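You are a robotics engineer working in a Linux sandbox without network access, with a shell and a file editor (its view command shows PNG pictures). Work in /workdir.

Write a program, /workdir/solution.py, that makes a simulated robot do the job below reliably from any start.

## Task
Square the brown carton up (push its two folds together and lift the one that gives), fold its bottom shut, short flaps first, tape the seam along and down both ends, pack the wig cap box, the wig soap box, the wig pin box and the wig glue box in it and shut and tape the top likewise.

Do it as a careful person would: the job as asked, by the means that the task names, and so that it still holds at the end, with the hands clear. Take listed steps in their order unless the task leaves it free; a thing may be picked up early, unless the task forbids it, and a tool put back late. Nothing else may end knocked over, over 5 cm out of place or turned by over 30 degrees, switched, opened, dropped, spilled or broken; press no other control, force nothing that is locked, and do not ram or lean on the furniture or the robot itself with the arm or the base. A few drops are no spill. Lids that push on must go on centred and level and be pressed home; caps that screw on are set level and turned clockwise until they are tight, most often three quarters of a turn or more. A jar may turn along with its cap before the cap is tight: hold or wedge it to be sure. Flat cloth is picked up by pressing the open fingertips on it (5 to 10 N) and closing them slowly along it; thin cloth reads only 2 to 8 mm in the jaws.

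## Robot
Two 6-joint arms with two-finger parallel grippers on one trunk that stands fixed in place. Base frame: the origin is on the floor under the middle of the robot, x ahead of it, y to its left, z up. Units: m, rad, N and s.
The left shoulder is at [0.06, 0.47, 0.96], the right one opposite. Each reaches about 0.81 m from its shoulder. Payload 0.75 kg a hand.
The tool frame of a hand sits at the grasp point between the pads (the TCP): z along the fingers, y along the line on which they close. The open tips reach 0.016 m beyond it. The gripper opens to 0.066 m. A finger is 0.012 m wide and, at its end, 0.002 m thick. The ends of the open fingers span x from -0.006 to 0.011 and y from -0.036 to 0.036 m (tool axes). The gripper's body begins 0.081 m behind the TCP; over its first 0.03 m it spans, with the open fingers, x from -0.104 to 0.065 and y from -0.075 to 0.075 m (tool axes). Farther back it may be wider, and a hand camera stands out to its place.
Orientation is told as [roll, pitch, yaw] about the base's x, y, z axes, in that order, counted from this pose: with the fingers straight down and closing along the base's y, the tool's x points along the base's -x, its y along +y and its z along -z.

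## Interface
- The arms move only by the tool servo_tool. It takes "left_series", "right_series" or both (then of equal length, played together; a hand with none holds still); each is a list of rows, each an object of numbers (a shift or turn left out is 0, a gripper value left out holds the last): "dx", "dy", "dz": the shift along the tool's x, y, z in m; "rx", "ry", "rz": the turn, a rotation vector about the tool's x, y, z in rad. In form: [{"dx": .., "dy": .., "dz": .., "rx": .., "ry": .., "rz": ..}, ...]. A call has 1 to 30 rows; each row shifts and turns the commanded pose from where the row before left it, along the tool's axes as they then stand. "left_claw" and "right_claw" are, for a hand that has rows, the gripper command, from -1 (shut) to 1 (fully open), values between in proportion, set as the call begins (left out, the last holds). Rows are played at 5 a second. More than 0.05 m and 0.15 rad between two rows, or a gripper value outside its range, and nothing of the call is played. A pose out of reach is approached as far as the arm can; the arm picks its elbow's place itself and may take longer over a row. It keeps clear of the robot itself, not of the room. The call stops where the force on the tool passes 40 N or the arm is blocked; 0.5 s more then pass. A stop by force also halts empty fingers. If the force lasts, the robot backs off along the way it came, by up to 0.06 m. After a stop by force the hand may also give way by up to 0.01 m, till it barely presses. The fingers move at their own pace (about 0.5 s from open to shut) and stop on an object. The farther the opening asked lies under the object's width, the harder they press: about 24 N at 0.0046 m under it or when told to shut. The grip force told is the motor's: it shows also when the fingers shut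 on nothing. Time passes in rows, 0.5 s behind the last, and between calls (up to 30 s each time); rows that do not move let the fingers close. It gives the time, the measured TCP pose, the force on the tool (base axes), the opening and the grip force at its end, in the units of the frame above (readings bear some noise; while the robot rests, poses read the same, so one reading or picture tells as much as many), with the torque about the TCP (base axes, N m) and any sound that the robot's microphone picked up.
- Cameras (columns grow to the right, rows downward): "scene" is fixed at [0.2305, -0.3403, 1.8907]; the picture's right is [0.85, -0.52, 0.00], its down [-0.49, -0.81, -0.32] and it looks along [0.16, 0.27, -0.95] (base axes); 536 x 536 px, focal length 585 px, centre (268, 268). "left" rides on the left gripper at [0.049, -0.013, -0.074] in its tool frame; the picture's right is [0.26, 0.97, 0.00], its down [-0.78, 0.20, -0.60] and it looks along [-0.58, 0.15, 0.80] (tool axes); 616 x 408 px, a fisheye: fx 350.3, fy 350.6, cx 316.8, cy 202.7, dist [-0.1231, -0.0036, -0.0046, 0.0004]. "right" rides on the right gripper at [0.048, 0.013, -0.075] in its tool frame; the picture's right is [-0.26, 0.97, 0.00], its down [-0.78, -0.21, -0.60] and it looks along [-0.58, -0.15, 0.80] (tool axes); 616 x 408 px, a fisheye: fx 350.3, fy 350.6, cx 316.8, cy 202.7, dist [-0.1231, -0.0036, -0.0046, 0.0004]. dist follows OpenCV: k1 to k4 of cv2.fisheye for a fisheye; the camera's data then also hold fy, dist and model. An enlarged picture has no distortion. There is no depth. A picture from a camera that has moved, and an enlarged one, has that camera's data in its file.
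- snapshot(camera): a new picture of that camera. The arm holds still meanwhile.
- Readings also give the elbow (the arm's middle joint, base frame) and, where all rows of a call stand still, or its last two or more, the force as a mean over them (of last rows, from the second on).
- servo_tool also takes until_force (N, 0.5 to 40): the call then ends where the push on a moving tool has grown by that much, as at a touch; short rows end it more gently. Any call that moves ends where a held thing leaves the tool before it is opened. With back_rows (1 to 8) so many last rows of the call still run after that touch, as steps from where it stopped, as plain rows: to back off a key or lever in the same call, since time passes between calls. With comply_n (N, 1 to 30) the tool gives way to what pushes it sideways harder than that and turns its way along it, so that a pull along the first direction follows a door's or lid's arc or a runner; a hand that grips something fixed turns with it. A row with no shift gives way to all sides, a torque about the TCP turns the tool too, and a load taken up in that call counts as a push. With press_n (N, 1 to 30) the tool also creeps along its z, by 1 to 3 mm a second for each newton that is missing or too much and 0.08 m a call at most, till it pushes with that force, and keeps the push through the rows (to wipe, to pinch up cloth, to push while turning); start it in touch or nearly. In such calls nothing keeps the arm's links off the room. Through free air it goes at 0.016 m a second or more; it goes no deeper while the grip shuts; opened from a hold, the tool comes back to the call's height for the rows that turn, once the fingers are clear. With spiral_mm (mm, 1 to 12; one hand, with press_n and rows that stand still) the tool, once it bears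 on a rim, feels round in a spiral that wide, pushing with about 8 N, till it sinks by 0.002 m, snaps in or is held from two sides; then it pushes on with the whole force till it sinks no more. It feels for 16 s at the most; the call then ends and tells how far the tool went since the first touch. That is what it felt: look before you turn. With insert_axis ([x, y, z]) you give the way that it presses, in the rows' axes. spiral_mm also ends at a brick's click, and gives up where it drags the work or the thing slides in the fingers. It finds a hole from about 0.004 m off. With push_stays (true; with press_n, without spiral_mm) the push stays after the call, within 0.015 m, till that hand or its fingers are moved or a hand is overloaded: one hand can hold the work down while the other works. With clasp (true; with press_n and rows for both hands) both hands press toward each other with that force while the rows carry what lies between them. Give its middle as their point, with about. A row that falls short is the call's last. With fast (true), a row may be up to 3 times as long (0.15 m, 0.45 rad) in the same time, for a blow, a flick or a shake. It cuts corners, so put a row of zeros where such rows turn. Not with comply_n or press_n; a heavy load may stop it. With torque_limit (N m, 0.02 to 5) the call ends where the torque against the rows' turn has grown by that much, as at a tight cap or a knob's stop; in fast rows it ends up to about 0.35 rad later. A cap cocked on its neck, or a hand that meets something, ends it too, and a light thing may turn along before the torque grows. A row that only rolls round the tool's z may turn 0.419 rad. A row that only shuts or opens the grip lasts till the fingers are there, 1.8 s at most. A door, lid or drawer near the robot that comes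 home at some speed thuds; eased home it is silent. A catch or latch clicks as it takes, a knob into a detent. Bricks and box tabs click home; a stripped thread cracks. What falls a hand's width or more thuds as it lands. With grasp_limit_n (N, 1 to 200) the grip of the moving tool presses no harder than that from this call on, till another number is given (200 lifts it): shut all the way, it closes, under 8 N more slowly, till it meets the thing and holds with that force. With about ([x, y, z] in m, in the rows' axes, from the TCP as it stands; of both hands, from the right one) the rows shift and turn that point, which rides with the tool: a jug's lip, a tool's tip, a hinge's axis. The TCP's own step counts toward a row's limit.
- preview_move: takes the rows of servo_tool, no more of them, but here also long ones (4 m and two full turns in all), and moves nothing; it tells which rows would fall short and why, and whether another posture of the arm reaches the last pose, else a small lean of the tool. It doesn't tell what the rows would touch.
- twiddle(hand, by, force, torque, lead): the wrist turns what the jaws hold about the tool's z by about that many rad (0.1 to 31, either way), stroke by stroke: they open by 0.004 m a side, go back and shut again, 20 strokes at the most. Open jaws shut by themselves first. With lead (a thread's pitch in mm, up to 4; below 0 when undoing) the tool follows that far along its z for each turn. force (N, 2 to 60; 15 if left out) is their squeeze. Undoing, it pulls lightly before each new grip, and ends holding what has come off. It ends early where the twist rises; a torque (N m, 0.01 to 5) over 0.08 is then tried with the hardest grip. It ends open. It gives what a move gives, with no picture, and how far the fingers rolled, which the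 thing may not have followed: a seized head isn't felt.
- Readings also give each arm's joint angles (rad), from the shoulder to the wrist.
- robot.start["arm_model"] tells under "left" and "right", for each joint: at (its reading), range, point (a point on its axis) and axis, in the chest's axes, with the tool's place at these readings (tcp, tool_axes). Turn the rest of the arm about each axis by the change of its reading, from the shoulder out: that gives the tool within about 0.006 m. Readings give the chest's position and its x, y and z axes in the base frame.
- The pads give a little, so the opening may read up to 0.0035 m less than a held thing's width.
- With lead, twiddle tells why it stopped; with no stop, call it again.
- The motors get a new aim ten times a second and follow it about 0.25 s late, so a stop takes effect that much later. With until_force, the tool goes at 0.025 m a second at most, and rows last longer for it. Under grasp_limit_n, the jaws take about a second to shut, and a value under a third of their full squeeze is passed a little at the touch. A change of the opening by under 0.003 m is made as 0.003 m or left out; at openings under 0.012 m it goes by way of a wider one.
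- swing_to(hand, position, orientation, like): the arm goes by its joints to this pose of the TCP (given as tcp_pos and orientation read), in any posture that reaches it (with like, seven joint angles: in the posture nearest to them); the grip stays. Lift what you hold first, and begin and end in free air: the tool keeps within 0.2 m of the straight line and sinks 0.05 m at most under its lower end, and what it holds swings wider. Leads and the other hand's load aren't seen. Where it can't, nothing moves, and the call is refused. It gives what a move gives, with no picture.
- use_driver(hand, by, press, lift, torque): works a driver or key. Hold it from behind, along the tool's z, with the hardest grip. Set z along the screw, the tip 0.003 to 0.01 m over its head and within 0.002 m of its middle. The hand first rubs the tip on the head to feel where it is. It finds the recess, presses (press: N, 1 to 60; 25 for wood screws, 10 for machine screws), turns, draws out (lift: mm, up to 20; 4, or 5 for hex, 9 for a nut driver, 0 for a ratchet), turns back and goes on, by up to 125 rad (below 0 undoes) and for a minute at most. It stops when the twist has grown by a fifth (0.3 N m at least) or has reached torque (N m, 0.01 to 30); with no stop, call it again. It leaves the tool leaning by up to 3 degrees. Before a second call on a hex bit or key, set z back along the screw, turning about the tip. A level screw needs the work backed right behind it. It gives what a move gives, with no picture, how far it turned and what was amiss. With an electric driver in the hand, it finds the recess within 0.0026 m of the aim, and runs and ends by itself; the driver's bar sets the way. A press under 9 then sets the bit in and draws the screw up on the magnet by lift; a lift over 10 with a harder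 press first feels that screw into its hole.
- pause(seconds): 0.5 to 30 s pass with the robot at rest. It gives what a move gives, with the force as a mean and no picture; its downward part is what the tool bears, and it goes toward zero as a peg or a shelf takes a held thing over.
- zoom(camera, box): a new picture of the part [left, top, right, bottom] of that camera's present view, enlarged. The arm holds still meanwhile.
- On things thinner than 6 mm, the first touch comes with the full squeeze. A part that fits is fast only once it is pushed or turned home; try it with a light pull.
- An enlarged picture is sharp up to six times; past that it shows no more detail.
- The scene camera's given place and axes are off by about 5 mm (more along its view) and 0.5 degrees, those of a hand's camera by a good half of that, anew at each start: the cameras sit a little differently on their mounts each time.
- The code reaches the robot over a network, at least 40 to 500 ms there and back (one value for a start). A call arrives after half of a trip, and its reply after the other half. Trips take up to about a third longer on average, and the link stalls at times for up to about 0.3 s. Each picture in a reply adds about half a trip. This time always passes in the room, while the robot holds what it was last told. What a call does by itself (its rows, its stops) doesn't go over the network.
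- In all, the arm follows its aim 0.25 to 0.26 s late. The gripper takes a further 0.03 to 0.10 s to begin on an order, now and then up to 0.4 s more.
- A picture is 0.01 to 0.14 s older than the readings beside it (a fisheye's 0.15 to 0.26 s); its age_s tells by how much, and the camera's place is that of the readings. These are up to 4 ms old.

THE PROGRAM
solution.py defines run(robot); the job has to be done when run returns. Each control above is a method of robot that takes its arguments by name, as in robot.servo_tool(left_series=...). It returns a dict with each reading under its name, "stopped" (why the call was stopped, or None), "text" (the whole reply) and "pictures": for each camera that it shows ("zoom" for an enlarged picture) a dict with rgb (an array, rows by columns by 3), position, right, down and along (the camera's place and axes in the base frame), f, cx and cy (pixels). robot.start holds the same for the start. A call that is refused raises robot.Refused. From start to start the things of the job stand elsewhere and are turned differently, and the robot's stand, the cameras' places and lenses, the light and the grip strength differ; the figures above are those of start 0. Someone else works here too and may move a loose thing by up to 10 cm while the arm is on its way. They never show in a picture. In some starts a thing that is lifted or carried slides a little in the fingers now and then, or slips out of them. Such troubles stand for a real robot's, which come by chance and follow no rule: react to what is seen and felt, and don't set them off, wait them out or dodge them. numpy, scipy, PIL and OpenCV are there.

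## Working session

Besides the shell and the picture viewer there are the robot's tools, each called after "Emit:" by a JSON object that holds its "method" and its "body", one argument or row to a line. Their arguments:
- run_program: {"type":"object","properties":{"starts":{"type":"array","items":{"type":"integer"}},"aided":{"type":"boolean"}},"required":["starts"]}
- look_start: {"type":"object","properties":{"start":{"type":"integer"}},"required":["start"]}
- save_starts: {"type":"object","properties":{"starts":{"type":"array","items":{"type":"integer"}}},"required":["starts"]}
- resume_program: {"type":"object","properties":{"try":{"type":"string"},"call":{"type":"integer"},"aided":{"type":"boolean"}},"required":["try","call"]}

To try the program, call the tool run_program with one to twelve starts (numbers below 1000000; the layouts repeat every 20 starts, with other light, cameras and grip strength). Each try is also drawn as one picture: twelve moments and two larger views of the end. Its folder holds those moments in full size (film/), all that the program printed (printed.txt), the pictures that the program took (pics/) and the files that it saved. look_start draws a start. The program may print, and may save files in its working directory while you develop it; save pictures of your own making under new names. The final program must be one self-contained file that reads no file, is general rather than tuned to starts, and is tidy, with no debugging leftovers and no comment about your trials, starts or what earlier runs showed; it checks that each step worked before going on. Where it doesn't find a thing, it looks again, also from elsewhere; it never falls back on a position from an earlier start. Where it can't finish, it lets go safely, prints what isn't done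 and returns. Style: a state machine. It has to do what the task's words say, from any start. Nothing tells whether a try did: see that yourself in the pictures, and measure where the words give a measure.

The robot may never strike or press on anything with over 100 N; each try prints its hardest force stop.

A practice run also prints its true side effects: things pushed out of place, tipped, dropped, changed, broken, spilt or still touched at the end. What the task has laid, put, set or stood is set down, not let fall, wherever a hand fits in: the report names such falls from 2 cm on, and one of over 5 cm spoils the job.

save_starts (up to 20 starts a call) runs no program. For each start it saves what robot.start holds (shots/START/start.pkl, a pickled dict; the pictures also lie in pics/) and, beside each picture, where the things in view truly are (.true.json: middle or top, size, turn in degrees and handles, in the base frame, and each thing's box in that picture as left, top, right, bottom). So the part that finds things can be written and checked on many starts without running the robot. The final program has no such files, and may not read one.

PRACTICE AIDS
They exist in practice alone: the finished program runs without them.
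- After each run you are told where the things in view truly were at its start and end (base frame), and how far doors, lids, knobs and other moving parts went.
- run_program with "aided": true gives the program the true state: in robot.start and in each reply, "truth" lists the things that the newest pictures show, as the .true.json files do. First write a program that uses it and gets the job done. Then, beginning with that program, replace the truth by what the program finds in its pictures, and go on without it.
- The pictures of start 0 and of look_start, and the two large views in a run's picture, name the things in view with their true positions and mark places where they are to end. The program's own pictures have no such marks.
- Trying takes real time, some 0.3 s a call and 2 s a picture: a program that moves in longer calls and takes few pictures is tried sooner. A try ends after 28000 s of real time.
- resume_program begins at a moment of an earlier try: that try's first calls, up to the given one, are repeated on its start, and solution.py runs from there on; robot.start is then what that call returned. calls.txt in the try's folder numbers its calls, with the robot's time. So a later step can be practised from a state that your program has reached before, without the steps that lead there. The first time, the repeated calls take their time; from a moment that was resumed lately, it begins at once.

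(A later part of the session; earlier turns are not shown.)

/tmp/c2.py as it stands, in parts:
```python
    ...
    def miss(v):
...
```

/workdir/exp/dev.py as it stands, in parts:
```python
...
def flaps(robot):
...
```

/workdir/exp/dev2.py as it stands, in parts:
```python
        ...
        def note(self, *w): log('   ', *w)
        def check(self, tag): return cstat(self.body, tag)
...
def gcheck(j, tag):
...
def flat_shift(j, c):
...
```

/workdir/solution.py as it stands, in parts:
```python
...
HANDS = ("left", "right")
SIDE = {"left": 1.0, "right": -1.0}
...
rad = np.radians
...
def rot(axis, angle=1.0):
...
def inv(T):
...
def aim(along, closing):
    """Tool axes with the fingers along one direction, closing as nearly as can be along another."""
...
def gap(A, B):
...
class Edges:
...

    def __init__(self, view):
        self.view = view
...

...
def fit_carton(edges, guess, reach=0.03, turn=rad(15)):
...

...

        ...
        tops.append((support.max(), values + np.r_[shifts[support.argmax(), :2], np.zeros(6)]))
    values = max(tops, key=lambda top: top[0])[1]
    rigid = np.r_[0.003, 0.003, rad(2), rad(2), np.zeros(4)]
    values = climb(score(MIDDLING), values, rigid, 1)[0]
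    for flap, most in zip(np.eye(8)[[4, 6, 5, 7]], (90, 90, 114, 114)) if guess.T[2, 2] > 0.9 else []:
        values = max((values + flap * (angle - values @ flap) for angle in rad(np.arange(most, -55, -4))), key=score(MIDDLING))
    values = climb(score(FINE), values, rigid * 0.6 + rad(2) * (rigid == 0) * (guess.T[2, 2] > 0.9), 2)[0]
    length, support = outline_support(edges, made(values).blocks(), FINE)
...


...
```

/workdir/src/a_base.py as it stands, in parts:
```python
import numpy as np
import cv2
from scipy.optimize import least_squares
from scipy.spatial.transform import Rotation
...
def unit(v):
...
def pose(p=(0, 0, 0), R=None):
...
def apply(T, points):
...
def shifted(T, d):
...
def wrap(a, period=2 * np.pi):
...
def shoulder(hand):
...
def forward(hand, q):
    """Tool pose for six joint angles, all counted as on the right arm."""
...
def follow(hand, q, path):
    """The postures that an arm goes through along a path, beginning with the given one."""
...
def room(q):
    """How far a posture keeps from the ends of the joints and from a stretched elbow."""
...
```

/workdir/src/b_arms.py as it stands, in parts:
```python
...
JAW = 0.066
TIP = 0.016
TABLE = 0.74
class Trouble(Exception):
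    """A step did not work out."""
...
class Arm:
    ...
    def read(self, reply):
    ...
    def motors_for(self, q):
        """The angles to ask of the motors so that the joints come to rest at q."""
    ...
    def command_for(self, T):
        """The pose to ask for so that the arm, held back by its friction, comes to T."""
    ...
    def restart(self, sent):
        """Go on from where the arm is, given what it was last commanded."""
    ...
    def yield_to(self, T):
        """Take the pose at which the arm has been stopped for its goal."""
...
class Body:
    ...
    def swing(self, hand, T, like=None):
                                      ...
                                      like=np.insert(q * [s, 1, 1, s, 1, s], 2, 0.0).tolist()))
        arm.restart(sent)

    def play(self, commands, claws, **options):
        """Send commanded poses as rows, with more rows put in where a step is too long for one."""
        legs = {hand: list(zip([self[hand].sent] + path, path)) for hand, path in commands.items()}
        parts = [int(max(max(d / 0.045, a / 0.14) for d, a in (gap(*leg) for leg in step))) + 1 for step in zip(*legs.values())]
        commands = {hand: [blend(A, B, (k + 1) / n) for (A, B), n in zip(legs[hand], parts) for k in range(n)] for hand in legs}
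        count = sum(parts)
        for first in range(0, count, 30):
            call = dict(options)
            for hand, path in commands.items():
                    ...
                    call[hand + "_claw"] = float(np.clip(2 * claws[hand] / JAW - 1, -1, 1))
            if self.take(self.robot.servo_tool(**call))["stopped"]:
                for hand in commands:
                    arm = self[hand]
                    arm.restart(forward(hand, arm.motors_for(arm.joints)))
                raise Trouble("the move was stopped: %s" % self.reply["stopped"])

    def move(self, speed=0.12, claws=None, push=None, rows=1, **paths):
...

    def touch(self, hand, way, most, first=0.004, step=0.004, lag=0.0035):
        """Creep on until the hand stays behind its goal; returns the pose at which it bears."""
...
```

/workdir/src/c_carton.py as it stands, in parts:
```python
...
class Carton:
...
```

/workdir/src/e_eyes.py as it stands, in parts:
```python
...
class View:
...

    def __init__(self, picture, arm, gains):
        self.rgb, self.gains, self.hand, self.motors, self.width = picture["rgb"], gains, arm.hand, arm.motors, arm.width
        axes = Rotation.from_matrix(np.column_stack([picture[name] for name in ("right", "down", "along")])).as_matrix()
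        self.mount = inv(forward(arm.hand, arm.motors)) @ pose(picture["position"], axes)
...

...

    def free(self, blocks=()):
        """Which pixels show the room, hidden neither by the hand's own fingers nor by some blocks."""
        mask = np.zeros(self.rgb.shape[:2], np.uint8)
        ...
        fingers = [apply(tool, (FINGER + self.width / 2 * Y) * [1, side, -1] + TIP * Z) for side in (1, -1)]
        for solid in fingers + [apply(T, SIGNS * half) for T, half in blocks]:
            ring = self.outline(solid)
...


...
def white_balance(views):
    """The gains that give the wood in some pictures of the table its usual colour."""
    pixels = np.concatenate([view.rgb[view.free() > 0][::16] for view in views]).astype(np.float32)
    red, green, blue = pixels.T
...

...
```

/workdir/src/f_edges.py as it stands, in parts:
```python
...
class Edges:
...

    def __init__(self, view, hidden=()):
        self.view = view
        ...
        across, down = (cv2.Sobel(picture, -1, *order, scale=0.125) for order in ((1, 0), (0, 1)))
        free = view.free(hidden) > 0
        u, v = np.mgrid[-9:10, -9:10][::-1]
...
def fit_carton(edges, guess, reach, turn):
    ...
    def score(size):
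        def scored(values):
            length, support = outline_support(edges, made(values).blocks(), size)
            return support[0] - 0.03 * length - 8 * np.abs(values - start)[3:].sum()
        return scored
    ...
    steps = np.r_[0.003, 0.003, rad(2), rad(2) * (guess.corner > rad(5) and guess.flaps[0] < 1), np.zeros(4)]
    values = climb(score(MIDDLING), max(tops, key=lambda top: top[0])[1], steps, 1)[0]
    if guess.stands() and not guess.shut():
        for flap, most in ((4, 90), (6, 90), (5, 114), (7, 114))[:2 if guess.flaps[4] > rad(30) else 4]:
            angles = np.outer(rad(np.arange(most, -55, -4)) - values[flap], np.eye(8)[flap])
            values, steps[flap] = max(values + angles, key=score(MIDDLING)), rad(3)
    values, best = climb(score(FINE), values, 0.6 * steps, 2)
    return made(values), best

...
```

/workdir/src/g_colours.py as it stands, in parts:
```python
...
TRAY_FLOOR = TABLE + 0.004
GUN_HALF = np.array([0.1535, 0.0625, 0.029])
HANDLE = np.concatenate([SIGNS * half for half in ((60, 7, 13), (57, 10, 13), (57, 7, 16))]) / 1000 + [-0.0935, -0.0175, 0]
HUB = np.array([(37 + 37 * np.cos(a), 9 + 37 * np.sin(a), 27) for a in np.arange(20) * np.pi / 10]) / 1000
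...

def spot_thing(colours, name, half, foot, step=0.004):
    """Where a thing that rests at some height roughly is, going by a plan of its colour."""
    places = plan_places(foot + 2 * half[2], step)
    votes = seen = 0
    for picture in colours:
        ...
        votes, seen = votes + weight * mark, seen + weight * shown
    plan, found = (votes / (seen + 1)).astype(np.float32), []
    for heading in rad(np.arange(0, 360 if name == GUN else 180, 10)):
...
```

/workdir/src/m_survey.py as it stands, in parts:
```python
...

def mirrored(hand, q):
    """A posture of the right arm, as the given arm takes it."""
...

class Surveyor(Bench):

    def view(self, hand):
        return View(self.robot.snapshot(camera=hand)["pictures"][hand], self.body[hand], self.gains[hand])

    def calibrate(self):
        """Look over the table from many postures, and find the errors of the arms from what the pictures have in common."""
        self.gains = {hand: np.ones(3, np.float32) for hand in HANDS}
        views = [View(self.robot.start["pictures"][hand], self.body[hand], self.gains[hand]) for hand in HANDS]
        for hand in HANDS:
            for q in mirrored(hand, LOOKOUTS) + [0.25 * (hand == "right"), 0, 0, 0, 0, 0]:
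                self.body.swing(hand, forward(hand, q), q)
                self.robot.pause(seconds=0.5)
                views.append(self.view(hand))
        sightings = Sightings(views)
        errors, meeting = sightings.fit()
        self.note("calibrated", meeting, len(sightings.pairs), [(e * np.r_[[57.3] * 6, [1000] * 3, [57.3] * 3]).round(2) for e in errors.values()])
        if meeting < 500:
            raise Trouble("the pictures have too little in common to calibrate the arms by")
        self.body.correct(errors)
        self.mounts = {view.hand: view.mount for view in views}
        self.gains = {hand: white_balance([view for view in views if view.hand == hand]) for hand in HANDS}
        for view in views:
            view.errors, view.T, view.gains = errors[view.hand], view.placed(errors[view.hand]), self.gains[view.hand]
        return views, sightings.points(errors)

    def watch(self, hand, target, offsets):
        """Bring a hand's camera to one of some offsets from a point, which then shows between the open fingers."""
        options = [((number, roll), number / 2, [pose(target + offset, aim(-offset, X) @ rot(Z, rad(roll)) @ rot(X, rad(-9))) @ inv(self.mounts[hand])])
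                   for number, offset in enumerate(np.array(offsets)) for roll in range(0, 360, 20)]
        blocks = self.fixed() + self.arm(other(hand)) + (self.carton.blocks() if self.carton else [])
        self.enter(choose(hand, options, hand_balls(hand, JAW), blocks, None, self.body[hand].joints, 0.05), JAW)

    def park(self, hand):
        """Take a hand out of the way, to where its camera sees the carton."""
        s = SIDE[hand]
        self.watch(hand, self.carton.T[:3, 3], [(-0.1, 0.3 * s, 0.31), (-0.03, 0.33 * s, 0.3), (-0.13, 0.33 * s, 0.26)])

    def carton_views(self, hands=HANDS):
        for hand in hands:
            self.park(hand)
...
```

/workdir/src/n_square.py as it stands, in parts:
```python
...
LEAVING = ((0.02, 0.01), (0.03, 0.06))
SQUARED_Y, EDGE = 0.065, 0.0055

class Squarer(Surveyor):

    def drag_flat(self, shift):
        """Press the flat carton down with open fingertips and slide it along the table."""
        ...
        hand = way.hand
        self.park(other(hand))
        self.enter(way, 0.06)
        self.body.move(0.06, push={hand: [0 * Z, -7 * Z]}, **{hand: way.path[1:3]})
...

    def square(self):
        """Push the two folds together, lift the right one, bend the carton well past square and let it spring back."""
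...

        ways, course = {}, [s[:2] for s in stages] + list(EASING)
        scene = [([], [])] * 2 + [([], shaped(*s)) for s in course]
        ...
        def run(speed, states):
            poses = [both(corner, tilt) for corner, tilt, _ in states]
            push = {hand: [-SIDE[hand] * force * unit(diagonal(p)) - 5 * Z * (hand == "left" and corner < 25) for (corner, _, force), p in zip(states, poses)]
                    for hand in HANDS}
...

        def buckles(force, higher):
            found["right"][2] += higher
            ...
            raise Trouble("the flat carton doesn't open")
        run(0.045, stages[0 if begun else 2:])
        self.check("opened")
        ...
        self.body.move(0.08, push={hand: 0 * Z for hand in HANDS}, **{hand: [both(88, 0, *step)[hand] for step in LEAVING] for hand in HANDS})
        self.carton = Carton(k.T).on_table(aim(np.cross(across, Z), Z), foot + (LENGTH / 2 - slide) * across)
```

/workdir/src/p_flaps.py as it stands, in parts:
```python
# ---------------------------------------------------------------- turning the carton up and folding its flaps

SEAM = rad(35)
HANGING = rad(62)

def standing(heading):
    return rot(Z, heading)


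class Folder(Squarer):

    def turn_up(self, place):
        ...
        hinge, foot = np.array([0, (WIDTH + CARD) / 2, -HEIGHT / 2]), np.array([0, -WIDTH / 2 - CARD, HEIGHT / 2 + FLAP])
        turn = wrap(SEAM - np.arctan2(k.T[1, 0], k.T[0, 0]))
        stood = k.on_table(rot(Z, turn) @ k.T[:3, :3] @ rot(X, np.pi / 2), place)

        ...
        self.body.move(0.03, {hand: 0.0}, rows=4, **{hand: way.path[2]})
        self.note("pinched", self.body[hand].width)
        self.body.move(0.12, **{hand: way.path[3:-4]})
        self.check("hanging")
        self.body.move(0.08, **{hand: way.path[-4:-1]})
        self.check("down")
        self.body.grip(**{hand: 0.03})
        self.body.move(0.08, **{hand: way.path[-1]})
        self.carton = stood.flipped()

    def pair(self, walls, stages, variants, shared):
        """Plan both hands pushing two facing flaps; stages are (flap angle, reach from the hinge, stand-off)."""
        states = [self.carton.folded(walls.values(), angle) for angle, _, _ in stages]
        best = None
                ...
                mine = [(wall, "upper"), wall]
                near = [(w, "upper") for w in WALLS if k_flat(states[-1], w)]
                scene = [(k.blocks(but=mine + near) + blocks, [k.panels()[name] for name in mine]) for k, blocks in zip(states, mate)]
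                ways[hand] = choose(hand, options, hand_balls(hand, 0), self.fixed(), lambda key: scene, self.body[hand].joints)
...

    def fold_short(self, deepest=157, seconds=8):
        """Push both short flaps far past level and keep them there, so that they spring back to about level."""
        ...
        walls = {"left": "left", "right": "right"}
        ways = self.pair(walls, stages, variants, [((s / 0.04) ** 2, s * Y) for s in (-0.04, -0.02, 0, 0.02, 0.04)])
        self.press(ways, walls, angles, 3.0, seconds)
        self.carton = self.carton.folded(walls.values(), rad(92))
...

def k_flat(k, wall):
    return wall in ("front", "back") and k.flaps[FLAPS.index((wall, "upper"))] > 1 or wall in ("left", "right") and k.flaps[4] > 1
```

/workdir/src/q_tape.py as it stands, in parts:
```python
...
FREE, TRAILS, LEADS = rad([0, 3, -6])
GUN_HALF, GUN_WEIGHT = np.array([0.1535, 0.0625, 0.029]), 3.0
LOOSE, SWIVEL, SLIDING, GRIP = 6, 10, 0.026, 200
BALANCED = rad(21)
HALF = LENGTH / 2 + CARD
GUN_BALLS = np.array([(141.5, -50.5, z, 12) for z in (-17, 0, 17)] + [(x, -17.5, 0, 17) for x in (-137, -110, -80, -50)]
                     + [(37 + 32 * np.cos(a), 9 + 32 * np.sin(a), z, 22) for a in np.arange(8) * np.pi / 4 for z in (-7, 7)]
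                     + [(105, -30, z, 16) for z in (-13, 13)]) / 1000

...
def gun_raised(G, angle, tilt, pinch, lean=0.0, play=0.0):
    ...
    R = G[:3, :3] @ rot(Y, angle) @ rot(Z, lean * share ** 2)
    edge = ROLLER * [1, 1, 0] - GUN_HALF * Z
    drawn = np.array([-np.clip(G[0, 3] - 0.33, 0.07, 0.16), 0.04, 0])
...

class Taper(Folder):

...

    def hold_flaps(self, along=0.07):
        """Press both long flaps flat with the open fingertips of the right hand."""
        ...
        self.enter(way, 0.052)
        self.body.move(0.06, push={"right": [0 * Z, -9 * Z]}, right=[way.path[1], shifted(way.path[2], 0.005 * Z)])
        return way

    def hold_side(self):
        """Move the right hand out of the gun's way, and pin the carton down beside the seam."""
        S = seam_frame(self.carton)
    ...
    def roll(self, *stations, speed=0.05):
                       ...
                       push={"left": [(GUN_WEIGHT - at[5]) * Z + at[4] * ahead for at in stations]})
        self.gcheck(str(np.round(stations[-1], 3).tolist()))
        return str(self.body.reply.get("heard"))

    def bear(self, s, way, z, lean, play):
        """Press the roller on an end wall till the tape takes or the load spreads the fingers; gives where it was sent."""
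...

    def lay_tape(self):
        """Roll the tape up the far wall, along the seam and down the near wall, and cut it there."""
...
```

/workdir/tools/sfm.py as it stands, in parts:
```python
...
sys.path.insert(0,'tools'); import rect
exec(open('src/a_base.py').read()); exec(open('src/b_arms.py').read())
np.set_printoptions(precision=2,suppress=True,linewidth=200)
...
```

```bash
cd /workdir; cp -r src keep/src_090; python3 - <<'E'
def edit(p, *pairs):
    s=open(p).read()
    for a,b in pairs:
        assert s.count(a)==1,(p,a,s.count(a))
        s=s.replace(a,b)
    open(p,'w').write(s)

s=open('src/b_arms.py').read()
s=s[:s.index("    def touch(self")]+'''    def ease(self, *hands):
        """Stop pushing, and take the hands' present poses for their goals."""
        for hand in hands:
            self[hand].yield_to(self[hand].at)
            self[hand].push = max(self[hand].push[2], 0) * Z
        self.play({hand: [self[hand].command_for(self[hand].goal)] * 2 for hand in hands}, {})
'''
open('src/b_arms.py','w').write(s)
edit('src/b_arms.py',
('''        arm.restart(sent)

''','''        arm.restart(sent)
        self.halt_if_stopped([hand])

    def halt_if_stopped(self, hands):
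        if self.reply["stopped"]:
            for hand in hands:
                self[hand].restart(forward(hand, self[hand].motors_for(self[hand].joints)))
            raise Trouble("a move was stopped: %s" % self.reply["stopped"])

'''),
('''            if self.take(self.robot.servo_tool(**call))["stopped"]:
                for hand in commands:
                    arm = self[hand]
                    arm.restart(forward(hand, arm.motors_for(arm.joints)))
                raise Trouble("the move was stopped: %s" % self.reply["stopped"])
''','''            self.take(self.robot.servo_tool(**call))
            self.halt_if_stopped(commands)
'''))

edit('src/e_eyes.py',
('''    def __init__(self, picture, arm, gains):
        self.rgb, self.gains, self.hand, self.motors, self.width = picture["rgb"], gains, arm.hand, arm.motors, arm.width
''','''    def __init__(self, picture, arm, gains, hidden):
        self.rgb, self.gains, self.hidden = picture["rgb"], gains, hidden
        self.hand, self.motors, self.width = arm.hand, arm.motors, arm.width
'''),
('''    def free(self, blocks=()):
        """Which pixels show the room, hidden neither by the hand's own fingers nor by some blocks."""''','''    def free(self):
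        """Which pixels show the room, hidden neither by the hand's own fingers nor by the blocks given as hidden."""'''),
("for T, half in blocks]:","for T, half in self.hidden]:"))

edit('src/f_edges.py',
("def __init__(self, view, hidden=()):","def __init__(self, view):"),
("view.free(hidden)","view.free()"),
("- 8 * np.abs(values - start)[3:].sum()","- 20 * np.abs(values - start)[3:].sum()"),
('''    values = climb(score(MIDDLING), max(tops, key=lambda top: top[0])[1], steps, 1)[0]
    if guess.stands() and not guess.shut():
        for flap, most in ((4, 90), (6, 90), (5, 114), (7, 114))[:2 if guess.flaps[4] > rad(30) else 4]:
''','''    values = max(tops, key=lambda top: top[0])[1]
    skews = np.outer((-5, 0, 5) if steps[3] else (0,), steps * np.eye(8)[3])
    values = max((climb(score(MIDDLING), values + skew, steps, 1) for skew in skews), key=lambda fit: fit[1])[0]
    for flap, most in ((4, 90), (6, 90), (5, 114), (7, 114)):
        if guess.stands() and not guess.shut() and (most == 90 or values[[4, 6]].min() < rad(35)):
'''),
('''    values, best = climb(score(FINE), values, 0.6 * steps, 2)
''','''    values, best = climb(score(FINE), climb(score(MIDDLING), values, steps, 1)[0], 0.6 * steps, 2)
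'''))

edit('src/g_colours.py',
("def __init__(self, view, hidden=()):","def __init__(self, view):"),
("view.free(hidden)","view.free()"),
('''GUN_HALF = np.array([0.1535, 0.0625, 0.029])
''','''HALVES = {GUN: np.array([0.1535, 0.0625, 0.029]), **{name: np.array(size) / 2 for name, size in BOXES.items()}}
'''),
('''def spot_thing(colours, name, half, foot, step=0.004):
    """Where a thing that rests at some height roughly is, going by a plan of its colour."""
    places = plan_places(foot + 2 * half[2], step)
''','''def spot_thing(colours, name, half, foot, taken, step=0.004):
    """Where a thing that rests at some height roughly is, going by a plan of its colour outside of some blocks."""
    places = plan_places(foot + 2 * half[2], step)
'''),
("plan, found = (votes / (seen + 1)).astype(np.float32), []","plan, found = (votes / (seen + 1) * (distances(places, taken) > 0.01)).astype(np.float32), []"))
E
cat > src/m_hands.py <<'E'


# ---------------------------------------------------------------- the work place

TRAYS = ("order tray", "gun tray")
GUN_PARTS = (((37, 9, 0), 0, (54, 23, 29)), ((37, 9, 0), 45, (54, 23, 29)), ((37, 9, 0), 90, (54, 23, 29)), ((37, 9, 0), 135, (54, 23, 29)),
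             ((-80, -17.5, 0), 0, (74, 11, 17)), ((115, -40, 0), 0, (39, 23, 29)))
NO_LOAD = np.zeros((0, 4))


def parts(name, T, half):
    if name != GUN:
        return [(T, half)]
    return [(T @ pose(np.array(at) / 1000, rot(Z, rad(turn))), np.array(size) / 1000) for at, turn, size in GUN_PARTS]


def tip_pose(tip, R, edge=0.0):
    """The tool pose that puts the middle of the fingertips, or an edge of them, at a point."""
    return pose(tip - R @ [edge, 0, TIP], R)


def other(hand):
    return HANDS[hand == "left"]


class Bench:
    """The robot with what it knows of the things round it; maybe lists other ways in which the carton may now be."""

    def __init__(self, robot):
        self.robot, self.body = robot, Body(robot)
        self.things, self.carton, self.maybe = {}, None, []
        self.loads = {hand: NO_LOAD for hand in HANDS}

    def shape(self, hand, width=None):
        return np.r_[hand_balls(hand, self.body[hand].width if width is None else width), self.loads[hand]]

    def fixed(self, but=()):
        """The trunk and the known things, as blocks."""
        return TRUNK + [part for name, thing in self.things.items() if name not in but for part in parts(name, *thing)]

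    def arm(self, hand):
        return arm_blocks(hand, self.body[hand].joints, self.body[hand].width)

    def obstacles(self, hand):
        return self.fixed() + self.arm(other(hand)) + (self.carton.blocks() if self.carton else [])

    def free_place(self, place, heading):
        """The place nearest to a wanted one, to its left or right, where the standing carton keeps off the trays."""
        rim = np.array([(x * (LENGTH / 2 + CARD), y * (WIDTH / 2 + CARD), 0) for x in np.linspace(-1, 1, 21) for y in np.linspace(-1, 1, 15)])
        trays = [self.things[name] for name in TRAYS]
        for aside in sorted(np.arange(-0.1, 0.16, 0.004), key=abs):
            if distances(rim @ rot(Z, heading).T + [place[0], place[1] + aside, TABLE + 0.005], trays).min() > 0.012:
                return np.array([place[0], place[1] + aside])
        raise Trouble("there is no room for the carton between the trays")

    def travel(self, hand, q, width=None):
        """Bring a hand to a posture, round all that is known to be in the way."""
        arm = self.body[hand]
        shape = self.shape(hand, max(arm.width, width or 0))
        claws = {} if width is None else {hand: width}
        start = arm.q
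        if np.abs(q - start).max() < 0.06:
            return self.body.move(0.15, claws, **{hand: forward(hand, q)})
        for cost, through in detours(hand, start, q, shape, self.obstacles(hand) + [TABLE_TOP])[:3]:
            self.note("travel", hand, round(cost, 1), len(through))
            if cost > 30:
                break
            try:
                if through[0] is not start:
                    self.body.move(0.2, **{hand: forward(hand, through[0])})
                for posture in through[1:]:
                    self.body.swing(hand, forward(hand, posture), posture)
            except self.robot.Refused:
                self.note("refused")
                start = arm.q
                continue
            if through[-1] is not q or claws:
                self.body.move(0.15, claws, **{hand: forward(hand, q)})
            return
        raise Trouble("the %s hand finds no free way" % hand)

    def enter(self, way, width=None):
        """Bring a hand to the beginning of a way."""
        self.note(way.hand, way.key, "cost %.1f gap %.0f graze %.0f" % (way.cost, way.gap * 1000, way.graze * 1000), way.q[0].round(2), way.q[-1].round(2))
        if way.cost > 100:
            raise Trouble("the %s hand can't get at its work" % way.hand)
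        self.travel(way.hand, way.q[0], width)

    def draw_back(self, hand):
        """Draw a hand out of what it is at: back along its fingers, or as nearly so as the arm can."""
        arm = self.body[hand]
        back = -arm.goal[:3, 2]
        for way in (0.05 * back + 0.02 * Z, 0.06 * Z, 0.04 * unit(shoulder(hand) - arm.goal[:3, 3]) + 0.03 * Z):
            poses = dense([arm.goal, shifted(arm.goal, way)])[0]
            joints = follow(hand, arm.q, poses[1:])
            if min(room(q) for q in joints[1:]) > 0.02 and gaps(hand, joints, poses, self.shape(hand), TRUNK).min() > 0.01:
                return self.body.move(0.08, **{hand: poses[-1]})
E
python3 - <<'E'
s=open('/workdir/src/m_survey.py').read()
s=s[:s.index("class Surveyor")]+'''class Surveyor(Bench):

    def views(self, *hands):
        self.robot.pause(seconds=0.5)
        return [View(self.robot.snapshot(camera=hand)["pictures"][hand], self.body[hand], self.gains[hand], self.arm(other(hand)))
                for hand in hands]

    def calibrate(self):
        """Look over the table from many postures, and find the errors of the arms from what the pictures have in common."""
        self.gains = {hand: np.ones(3, np.float32) for hand in HANDS}
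        views = self.views(*HANDS)
        for hand in HANDS:
            for q in mirrored(hand, LOOKOUTS) + [0.25 * (hand == "right"), 0, 0, 0, 0, 0]:
                self.body.swing(hand, forward(hand, q), q)
                views += self.views(hand)
        sightings = Sightings(views)
        errors, meeting = sightings.fit()
        self.note("calibrated", meeting, len(sightings.pairs), [(e * np.r_[[57.3] * 6, [1000] * 3, [57.3] * 3]).round(2) for e in errors.values()])
        if meeting < 500:
            raise Trouble("the pictures have too little in common to calibrate the arms by")
        self.body.correct(errors)
        self.mounts = {view.hand: view.mount for view in views}
        self.gains = {hand: white_balance([view for view in views if view.hand == hand]) for hand in HANDS}
        for view in views:
            view.errors, view.T, view.gains = errors[view.hand], view.placed(errors[view.hand]), self.gains[view.hand]
        return views, sightings.points(errors)

    def take_stock(self):
        """Calibrate, and find the leaflet, the things on their trays and, roughly, the flat carton between them."""
        views, points = self.calibrate()
        self.dump("cal", views)
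        sheet = leaning_sheet(points)
        self.things = {"leaflet": sheet} if sheet else {}
        colours = [Colours(view) for view in views]
        for name in HALVES:
            if not self.found(name, colours):
                self.search(name)
        self.gun_home = self.things[GUN][0]
        row = np.array([self.things[name][0][:3, 3] for name in BOXES]) * [1, 1, 0]
        along = np.linalg.svd(row - row.mean(0))[2][0]
        self.things["gun tray"] = shifted(self.gun_home, (TABLE + 0.005 - self.gun_home[2, 3]) * Z), np.array([0.17, 0.075, 0.005])
        self.things["order tray"] = pose(row.mean(0) + (TABLE + 0.005) * Z, aim(Z, np.cross(Z, along))), np.array([0.16, 0.075, 0.005])
        self.carton = Carton(pose(), rad(2)).on_table(LYING, (row.mean(0) + self.gun_home[:3, 3]) / 2)

    def watch(self, hand, target, offsets):
        """Bring a hand's camera to one of some offsets from a point, which then shows between the open fingers."""
        options = [((number, roll), number / 2, [pose(target + offset, aim(-offset, X) @ rot(Z, rad(roll)) @ rot(X, rad(-9))) @ inv(self.mounts[hand])])
                   for number, offset in enumerate(np.array(offsets)) for roll in range(0, 360, 20)]
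        self.enter(choose(hand, options, hand_balls(hand, JAW), self.obstacles(hand), None, self.body[hand].joints, 0.05), JAW)

    def park(self, hand, places=PARKED):
        """Take a hand out of the way, to where its camera sees the carton."""
        self.watch(hand, self.carton.T[:3, 3], np.array(places) * [1, SIDE[hand], 1])

    def found(self, name, colours):
        """Whether a thing shows in some views; its place is then noted."""
        half = HALVES[name]
        taken = [self.things[GUN]] if name != GUN and GUN in self.things else []
        T, quality = fit_thing(colours, name, half, spot_thing(colours, name, half, TRAY_FLOOR, taken))
        self.tcheck(name, T, quality, colours)
        if quality < (0.35 if name == GUN else 0.12):
            return False
        self.things[name] = T, half
        return True

    def search(self, name):
        """Look for a thing from above: where it last was, and then all over its side of the table."""
        hand = "left" if name == GUN else "right"
        last = [self.things[name][0][:3, 3]] if name in self.things else []
        for place in last + [np.array([0.43, y * SIDE[hand], TABLE]) for y in (0.3, 0.45, 0.1)]:
            self.watch(hand, place, np.array(OVERHEAD) * [1, SIDE[hand], 1] * (1.2 if name == GUN else 1))
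            if self.found(name, [Colours(view) for view in self.views(hand)]):
                return
        raise Trouble("the %s isn't to be seen" % name)

    def stays(self, name, hand):
        """Whether a thing, seen from a hand that is about to take it, is still where it was noted."""
        T, half = self.things[name]
        colours = [Colours(view) for view in self.views(hand)]
        now, quality = fit_thing(colours, name, half, T)
        self.tcheck(name, now, quality, colours)
        turn = wrap(np.arctan2(now[1, 0], now[0, 0]) - np.arctan2(T[1, 0], T[0, 0]), np.pi)
        return quality > 0.1 and gap(now, T)[0] < 0.009 and abs(turn) < rad(8)

    def find_carton(self):
        """Look at the carton from both sides, and from higher up if need be; gives the views."""
        for places in (PARKED, RAISED):
            for hand in HANDS:
                self.park(hand, places)
            views = self.views(*HANDS)
            edges, fits = [Edges(view) for view in views], []
            guesses = [self.carton] + [guess for guess in self.maybe if guess is not self.carton]
            for reach, turn in ((0.03, rad(15)), (0.12, rad(36))):
                fits += [fit_carton(edges, guess, reach, turn) for guess in guesses]
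                best = max(fits, key=lambda fit: fit[1])[0]
                if clearness(edges, best) > 0.085:
                    break
            self.kcheck(views, best, clearness(edges, best), fits)
            if clearness(edges, best) > 0.05:
                self.carton, self.maybe = best, [best]
                return views
        raise Trouble("the carton isn't to be seen")
'''
s=s.replace('''def mirrored(''','''PARKED = ((-0.1, 0.3, 0.31), (-0.03, 0.33, 0.3), (-0.13, 0.33, 0.26))
RAISED = ((-0.12, 0.2, 0.4), (-0.05, 0.24, 0.38), (-0.16, 0.24, 0.34))
OVERHEAD = ((-0.04, 0.07, 0.25), (-0.09, 0.04, 0.25), (0.0, 0.12, 0.23))


def mirrored(''').replace("-0.6)])\n\n\nPARKED","-0.6)])\nPARKED")
open('/workdir/src/m_survey.py','w').write(s)
E
```

```text
(no output)
```

```bash
cd /workdir; cat > tools/ed.py <<'E'
def edit(p, *pairs):
    p='/workdir/'+p; s=open(p).read()
    for a,b in pairs:
        assert s.count(a)==1,(p,a,s.count(a))
        s=s.replace(a,b)
    open(p,'w').write(s)
def cut(p, a, b, new):
    """replace from a up to (not including) b; b None = end"""
    p='/workdir/'+p; s=open(p).read(); assert s.count(a)==1,(p,a,s.count(a))
    i=s.index(a); j=len(s) if b is None else s.index(b,i+1)
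    open(p,'w').write(s[:i]+new+s[j:])
E
python3 - <<'E'
exec(open('/workdir/tools/ed.py').read())
edit('src/m_hands.py',
('''        return arm_blocks(hand, self.body[hand].joints, self.body[hand].width)
''','''        """An arm with what it holds, as blocks."""
        arm = self.body[hand]
        return arm_blocks(hand, arm.joints, arm.width) + [(arm.at @ pose(ball[:3]), np.full(3, 0.85 * ball[3])) for ball in self.loads[hand]]

    def holds(self, hand):
        return len(self.loads[hand]) > 0
'''))
cut('src/m_survey.py','PARKED = (','\n\ndef mirrored','''PARKED, RAISED, OVERHEAD = ({hand: np.array(offsets) * [1, SIDE[hand], 1] for hand in HANDS} for offsets in (
    ((-0.1, 0.3, 0.31), (-0.03, 0.33, 0.3), (-0.13, 0.33, 0.26)),
    ((-0.12, 0.2, 0.4), (-0.05, 0.24, 0.38), (-0.16, 0.24, 0.34)),
    ((-0.04, 0.07, 0.25), (-0.09, 0.04, 0.25), (0.0, 0.12, 0.23))))
''')
edit('src/m_survey.py',
("np.array(places) * [1, SIDE[hand], 1])","places[hand])"),
("np.array(OVERHEAD) * [1, SIDE[hand], 1] * (","OVERHEAD[hand] * ("),
("def found(self, name, colours):","def found(self, name, colours, foot=TRAY_FLOOR):"),
("spot_thing(colours, name, half, TRAY_FLOOR, taken)","spot_thing(colours, name, half, foot, taken)"),
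("def find_carton(self):","def find_carton(self, first=PARKED):"),
("for places in (PARKED, RAISED):","for places in (first, RAISED):"))

# ---- square
cut('src/n_square.py','    def drag_flat','    def square(self)','''    def flat_shift(self):
        """How far to drag the flat carton, so that it is within easy reach and leaves both hands room."""
        k = self.carton
        left_hand = apply(k.T, [0.215, 0.047, -0.015])
        right_side = apply(k.T, [(-0.185, 0, -0.127), (-0.21, 0, 0), (-0.185, 0, 0.127)])

        def cost(shift):
            return (tight(distances(left_hand + shift, parts(GUN, *self.things[GUN])), 0.055)
                    + tight(distances(right_side + shift, [self.things["order tray"]]).min(), 0.025)
                    + (max(abs(k.T[0, 3] + shift[0] - 0.41) - 0.015, 0) / 0.012) ** 2 + 8 * np.linalg.norm(shift))

        best = min(grid(0.18, 0.005), key=cost)
        return best * (cost(0 * best) > cost(best) + 1.5)

    def drag_flat(self):
        """Press the flat carton down with open fingertips, ahead of its middle, and pull it along the table."""
        k, shift = self.carton, self.flat_shift()
        top = np.r_[(k.T[:3, 3] + 0.075 * unit(shift))[:2], TABLE + 2 * CARD]
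        ways = []
        for hand in HANDS:
            out, options = unit((top - shoulder(hand)) * [1, 1, 0]), []
            for lean in (0, 6, 12):
                at = tip_pose(top, aim(out * np.sin(rad(lean)) - Z * np.cos(rad(lean)), np.cross(Z, out)))
                options.append((lean, (lean / 8) ** 2, [shifted(at, d) for d in (0.04 * Z, 0.008 * Z, 0 * Z, shift, shift + 0.04 * Z)]))
            ways.append(choose(hand, options, hand_balls(hand, 0.045), self.fixed(), None, self.body[hand].joints))
        way = min(ways, key=lambda way: way.cost)
        hand = way.hand
        self.enter(way, 0.045)
        self.body.move(0.06, push={hand: [0 * Z, -7 * Z]}, **{hand: way.path[1:3]})
        self.body.move(0.03, push={hand: 4 * unit(shift) - 7 * Z}, **{hand: way.path[3]})
        self.body.move(0.08, push={hand: 0 * Z}, **{hand: way.path[4]})
        self.carton = k.at(shifted(k.T, shift))

''')
cut('src/n_square.py','        def buckles(','        run(0.045, stages[','''        def over_table(hand, T):
            return apply(T, [EDGE * ways[hand].key[1], 0, TIP])[2] - TABLE

        def buckles(force, higher):
            found["right"][2] += higher
            self.body.move(0.05, push={"left": -PINNING * Z, "right": 0 * Z}, **both(0, 0, 0.01))
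            self.body.settle("right", within=0.001)
            self.body.move(0.02, **both(0, 0, -0.005))
            for hand in HANDS:
                found[hand] += (self.body[hand].miss() @ across - SIDE[hand] * 0.005) * across
                self.body[hand].yield_to(both(0, 0)[hand])
            run(0.03, [(0, 0, force)])
            flat, riding = span(), self.body["left"].miss()[2]
            self.check("pressed")
            if abs(flat - LENGTH - WIDTH) > 0.014:
                raise Trouble("the fingertips don't bear on the folds")
            if riding < 0.002:
                run(0.02, [(8, 0, force), OPENING[0]])
                self.note("span", round(flat * 1000, 1), round(span() * 1000, 1), {hand: (1000 * off).round(1) for hand, off in found.items()})
                self.check("opening")
                if flat - 0.014 < span() < flat - 0.0025:
                    return True
            run(0.05, [(0, 0, 6)])
            return False

        self.body.move(0.1, **both(begun, 0, 0.016, 0.01))
        feeling = {hand: both(begun, 0, 0.016)[hand] for hand in HANDS[:1 if begun else 2]}
        self.body.move(0.025, push={hand: -6 * Z for hand in feeling},
                       **{hand: shifted(T, -(over_table(hand, T) + 0.002) * Z) for hand, T in feeling.items()})
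        for hand in feeling:
            found[hand][2] = over_table(hand, self.body[hand].at)
        self.note("table", {hand: (1000 * off).round(1) for hand, off in found.items()})
        if max(off[2] for off in found.values()) > 0.005:
            raise Trouble("a hand has come down on something")
        self.maybe += [lying(corner, share) for corner, share in ((90, 1), (70, 1), (45, 0.5), (20, 0))]
        if begun:
            self.body.move(0.03, **both(begun, 0, 0.013))
        elif not any(buckles(*attempt) for attempt in BUCKLING):
            raise Trouble("the flat carton doesn't open")
''')
edit('src/n_square.py',
('- 5 * Z * (hand == "left" and corner < 25)','- PINNING * Z * (hand == "left" and corner < 25)'),
("SQUARED_Y, EDGE = 0.065, 0.0055","SQUARED_Y, EDGE, PINNING = 0.065, 0.0055, 9"),
('''        ways, course = {}''','''        def lying(corner, share):
            middle = foot + (LENGTH / 2 - share * slide - WIDTH / 2 * np.cos(rad(corner))) * across
            return Carton(k.T, rad(corner)).on_table(aim(np.cross(across, Z), Z), middle)

        ways, course = {}'''),
("self.carton = Carton(k.T).on_table(aim(np.cross(across, Z), Z), foot + (LENGTH / 2 - slide) * across)\n","self.carton = lying(90, 1)\n"))

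# ---- flaps
edit('src/p_flaps.py',
("# ---------------------------------------------------------------- turning the carton up","\n\n# ---------------------------------------------------------------- turning the carton up"),
('''def standing(heading):
    return rot(Z, heading)


''',''),
("turn = wrap(SEAM - np.arctan2(k.T[1, 0], k.T[0, 0]))","turn = wrap(SEAM - k.heading())"),
("        self.park(other(hand))\n",""),
('''        self.note("pinched", self.body[hand].width)
        self.body.move(0.12, **{hand: way.path[3:-4]})
        self.check("hanging")
        self.body.move(0.08, **{hand: way.path[-4:-1]})
        self.check("down")
        self.body.grip(**{hand: 0.03})
''','''        self.note("pinched", self.body[hand].width)
        self.maybe += [stood.flipped(), k.at(rolled(0, 0)).on_table(rot(Z, turn / 2) @ k.T[:3, :3], place)]
        try:
            if self.body[hand].width < 0.0012:
                raise Trouble("the fingers have missed the flap")
            self.body.move(0.12, **{hand: way.path[3:-4]})
            self.check("hanging")
            self.body.move(0.08, **{hand: way.path[-4:-1]})
            self.check("down")
        finally:
            self.body.grip(**{hand: 0.03})
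'''),
("k.at(rolled(0, 0)).on_table(","k.on_table("),
('''                near = [(w, "upper") for w in WALLS if k_flat(states[-1], w)]
''','''                near = [(w, "upper") for w in WALLS if states[-1].flaps[4] > 1]
'''),
('''        ways = self.pair(walls, stages, variants, [((s / 0.04) ** 2, s * Y) for s in (-0.04, -0.02, 0, 0.02, 0.04)])
''','''        ways = self.pair(walls, stages, variants, [((s / 0.04) ** 2, s * Y) for s in (-0.04, -0.02, 0, 0.02, 0.04)])
'''),
("def fold_short(self, deepest=157, seconds=8):","def fold_short(self, deepest, seconds):"))
cut('src/p_flaps.py','\n\ndef k_flat',None,'')

# ---- tape
edit('src/q_tape.py',
("import_marker" if False else "GUN_HALF, GUN_WEIGHT = np.array([0.1535, 0.0625, 0.029]), 3.0\nLOOSE, SWIVEL, SLIDING, GRIP = 6, 10, 0.026, 200\n",
 "GUN_WEIGHT, SLIDING = 3.0, 0.026\nLOOSE, SWIVEL, FIRM, HARDEST = 6, 10, 21, 200\n"),
("HALF = LENGTH / 2 + CARD\n","HALF = LENGTH / 2 + CARD\nEND, TOP = HALF + ROLLER_RADIUS, ROLLER_RADIUS\nFACING_ENDS = {\"left\": ((0.12, 0.3, 0.22), (0.08, 0.3, 0.22)), \"right\": ((-0.16, -0.25, 0.25), (-0.12, -0.28, 0.25))}\n"),
("- GUN_HALF * Z","- HALVES[GUN] * Z"))
cut('src/q_tape.py','class Taper','    def hold_flaps','''def fit_hold(colours, tool):
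    """Pinch, pivot and play of the gun in the fingers, as some views from the other hand show them; and how well they do."""
    covers = [Cover(picture, GUN) for picture in colours]
    steps = np.r_[0.004, 0.002, 0.004, rad(3), rad(2)]

    def weights(values):
        return covered(covers, GUN, tool @ inv(gun_hold(values[3], values[:3], values[4])), HALVES[GUN])

    def polished(values):
        simplex = values / steps + np.r_[np.zeros((1, 5)), np.eye(5)]
        return steps * minimize(lambda v: -weights(v * steps)[0], simplex[0], method="Nelder-Mead",
                                options={"initial_simplex": simplex, "xatol": 0.05, "fatol": np.inf}).x

    tries = sorted((np.array([x, PINCHED[1], z, pivot, 0]) for x in np.arange(-0.12, -0.02, 0.012) for z in (-0.012, 0, 0.012)
                    for pivot in rad(np.arange(90, 170, 8))), key=lambda values: weights(values)[0])
    best = max(map(polished, tries[-3:]), key=lambda values: weights(values)[0])
    weight, pixels = weights(best)
    return best, weight / (pixels + 300)


def tape_shares(views, k):
    """How much of the tape shows in some views: down the far wall, along the seam, and down the near wall."""
    S, colours, shares = seam_frame(k), [Colours(view) for view in views], []
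    walls = [(side * X, [[(side * HALF, 0, -z) for z in np.linspace(0.008, 0.03, 6)]]) for side in (-1, 1)]
    for normal, places in (walls[0], (Z, [[(s, y, 0) for s in np.linspace(-0.1, 0.1, 21)] for y in (-0.006, 0.006)]), walls[1]):
        points, shown = apply(S, places), 0
        for picture in colours:
            facing = unit(picture.view.T[:3, 3] - points) @ S[:3, :3] @ normal > 0.2
            shown = np.maximum(shown, facing * read_out(picture.orange.astype(np.float32), picture.view.pixels(points)))
        shares.append((shown > 0.3).all(0).mean())
    return np.array(shares)


class Taper(Folder):

    def carry(self, pivot, pinch):
        self.pivot, self.pinch = pivot, pinch
        self.loads["left"] = np.c_[apply(inv(gun_hold(pivot, pinch, FREE)), GUN_BALLS[:, :3]), GUN_BALLS[:, 3]]

    def grip_handle(self, force, rows=4):
        self.body.grip(rows=rows, limit=force, left=0.0)
        if not 0.016 < self.body["left"].width < 0.03:
            raise Trouble("the fingers aren't on the gun's handle")

    def regrip(self, T, force):
        """Slide the open fingers along the handle of the standing gun, and shut them again."""
        self.body.grip(rows=2, left=SLIDING)
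        self.gcheck("open")
        self.body.move(0.08, left=T)
        self.gcheck("slid")
        self.grip_handle(force)

    def fetch_gun(self):
        """Pinch the handle, lift the gun till it hangs, stand it on its roller and take it again close to the roll."""
        G = self.things[GUN][0]
        rising = [shifted(gun_raised(G, s * np.pi / 2, s ** 2 * (PIVOT - np.pi / 2), PINCHED), 0.05 * s ** 4 * Z) for s in np.linspace(0, 1, 9)]
        self.enter(choose("left", [(0, 0, [shifted(rising[0], 0.07 * Z)] + rising)], hand_balls("left", 0.05), self.fixed(but=[GUN]),
                          None, self.body["left"].joints), 0.05)
        if not self.stays(GUN, "left"):
            raise Trouble("the tape gun has been moved")
        self.body.move(0.08, left=rising[0])
        self.body.settle("left")
        self.grip_handle(FIRM)
        self.gcheck("gripped")
        del self.things[GUN]
        self.carry(PIVOT, HUNG)
        self.body.move(0.12, push={"left": np.outer(np.linspace(1, GUN_WEIGHT, 8), Z)}, left=rising[1:])
        self.gcheck("lifted")
        self.grip_handle(LOOSE, 5)
        self.gcheck("hangs")
        self.grip_handle(FIRM, 1)
        standing = gun_standing(G, HUNG, PIVOT)
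        self.body.move(0.08, push={"left": [GUN_WEIGHT * Z, 0 * Z]}, left=[shifted(standing, 0.02 * Z), standing])
        self.gcheck("stands")
        self.regrip(gun_standing(G, CHOKED, PIVOT), HARDEST)
        self.carry(PIVOT, CHOKED)
        self.body.move(0.1, push={"left": GUN_WEIGHT * Z}, left=shifted(self.body["left"].goal, 0.04 * Z))
        self.gcheck("lifted")

    def measure_gun(self):
        """Show the gun to the right hand's camera from two sides, to find how it sits in the fingers."""
        left, axes = self.body["left"], seam_frame(self.carton)[:3, :3]
        self.enter(choose("left", [(0, 0, [self.gun_at(-0.03, 0.08, 0, FREE)])], self.shape("left"), self.fixed(), None, left.joints))
        for bearings in ((35, 75), (25, 60)):
            views = []
            for a in rad(bearings):
                self.watch("right", apply(left.at @ inv(gun_hold(self.pivot, self.pinch)), 0.02 * X),
                           [axes @ [r * np.cos(a), r * np.sin(a), z] for r, z in ((0.28, 0.1), (0.28, 0.04), (0.24, 0.15))])
                views += self.views("right")
                views[-1].hidden = []
            values, quality = fit_hold([Colours(view) for view in views], left.at)
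            self.hcheck(views, values, quality)
            if quality > 0.6:
                return self.carry(values[3], values[:3])
        raise Trouble("the gun doesn't show in the left hand")

    def return_gun(self):
        """Stand the gun on its roller, take it again far up the handle and lay it down where it lay."""
        G = self.gun_home
        standing = gun_standing(G, self.pinch, self.pivot)
        sliding = [gun_standing(G, PINCHED + 0.006 * Z, pivot) for pivot in (PIVOT, rad(110))]
        sinking = [gun_raised(G, rad(angle), rad(tilt), PINCHED + 0.006 * Z * angle / 90, BALANCED)
                   for angle, tilt in ((77, 33), (64, 46), (52, 38), (40, 28), (27, 18), (13, 8), (0, 0))]
        path = [shifted(standing, 0.05 * Z), standing] + sliding + sinking
        self.enter(choose("left", [(0, 0, path)], hand_balls("left", 0.03), self.fixed(), None, self.body["left"].joints))
        self.gcheck("above")
        self.body.move(0.06, push={"left": [GUN_WEIGHT * Z, 0 * Z]}, left=[shifted(standing, 0.012 * Z), shifted(standing, -0.003 * Z)])
        self.gcheck("stands")
        self.regrip(sliding, FIRM)
        self.carry(rad(110), PINCHED)
        self.gcheck("shut")
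        self.body.move(0.1, push={"left": Z}, left=sinking[:2])
        self.gcheck("tilted")
        self.grip_handle(SWIVEL, 1)
        self.body.move(0.12, left=sinking[2:])
        self.gcheck("lies")
        self.body.grip(rows=2, limit=HARDEST, left=0.045)
        self.loads["left"], self.things[GUN] = NO_LOAD, (G, HALVES[GUN])
        self.body.move(0.12, push={"left": 0 * Z}, left=shifted(sinking[-1], 0.08 * Z))
        self.gcheck("left")

''')
edit('src/q_tape.py',
('''right=[way.path[1], shifted(way.path[2], 0.005 * Z)])
        return way
''','''right=[way.path[1], shifted(way.path[2], 0.005 * Z)])
        self.check("holds")
        if self.body["right"].miss()[2] > 0.008:
            raise Trouble("the long flaps don't go down")
'''),
('''        self.gcheck(str(np.round(stations[-1], 3).tolist()))
''','''        self.gcheck(str(np.round(stations[-1], 3).tolist()))
        if np.linalg.norm(self.body["left"].miss()) > 0.011 or not 0.016 < self.body["left"].width < 0.0265:
            raise Trouble("the roller has caught on something")
'''))
cut('src/q_tape.py','    def lay_tape',None,'''    def run_tape(self):
        """Roll the tape up the far wall, along the seam and down the near wall, and cut it there."""
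        self.roll((-END - 0.02, 0.02, 0, FREE, 0, 0), (-END - 0.02, -0.043, 0, FREE, 0, 0), speed=0.08)
        s = self.bear(-END - 0.004, 1, -0.043, 10, TRAILS)
        self.roll((s, -0.004, 10, TRAILS, 3.5, 0), speed=0.03)
        self.roll((-END, 0.002, 6, FREE, 0, 0), (-END, 0.022, 6, FREE, 0, 0), (0.02 - HALF, 0.022, 6, FREE, 0, 0))
        self.roll((0.02 - HALF, TOP, 8, FREE, 0, 6))
        self.roll((0.012 - HALF, TOP, 8, FREE, 0, 6))
        self.roll((-0.075, TOP, 8, FREE, 0, 7))
        self.roll((-0.045, TOP, 8, FREE, 0, 7))
        self.hold_side()
        for s in (0.0, 0.05, HALF - 0.01):
            self.roll((s, TOP, 8, FREE, 0, 6.5))
        self.roll((HALF - 0.01, TOP + 0.015, 15, FREE, 0, 0), (END + 0.012, TOP + 0.008, 54, FREE, 0, 0), speed=0.1)
        self.roll((END + 0.012, -0.006, 54, FREE, 0, 0))
        s = self.bear(END, -1, -0.006, 52, LEADS)
        self.roll((s, -0.04, 52, LEADS, -3.5, 0), speed=0.03)
        for lean in (44, 38, 32):
            if "snap" in self.roll((s, -0.04, lean, LEADS, -3.5, 0), speed=0.1):
                break

    def lift_gun(self):
        """Take the roller off the carton from wherever it is, and far enough up to part tape that still runs to it."""
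        G = inv(seam_frame(self.carton)) @ self.body["left"].at @ inv(gun_hold(self.pivot, self.pinch))
        s, _, z = apply(G, ROLLER)
        lean = np.degrees(np.arctan2(-G[0, 0], -G[2, 0]))
        out = np.sign(s) * (END + 0.035) if z < 0.005 and abs(s) > 0.07 else s
        stations = ((out, z + 0.005, lean), (out, max(z, 0.03), min(lean, 20)), (np.clip(s, -HALF, HALF), 0.08 if z < -0.02 else 0.125, 5))
        self.body.move(0.1, left=[self.gun_at(*at, FREE) for at in stations], push={"left": np.tile(GUN_WEIGHT * Z, (3, 1))})

    def lay_tape(self):
        """Hold the long flaps down with the right hand and tape them with the left."""
        stations = ((-END - 0.03, 0.03, 0, FREE), (-END - 0.03, -0.045, 0, FREE), (0, TOP, 8, FREE), (END, TOP, 8, FREE), (END, -0.05, 52, LEADS))
        way = choose("left", [(0, 0, [self.gun_at(*at) for at in stations])], self.shape("left"), self.fixed(), None, self.body["left"].joints)
        self.enter(way)
        self.hold_flaps()
        self.carton = self.carton.folded(("front", "back"), np.pi / 2)
        try:
            self.run_tape()
        finally:
            self.lift_gun()
        self.body.move(0.08, right=shifted(self.body["right"].goal, 0.06 * Z), push={"right": 0 * Z})
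''')
edit('src/a_base.py',("import least_squares","import least_squares, minimize"),("import numpy as np\nimport cv2","from collections import Counter\n\nimport cv2\nimport numpy as np"))
E
```

```text
(no output)
```

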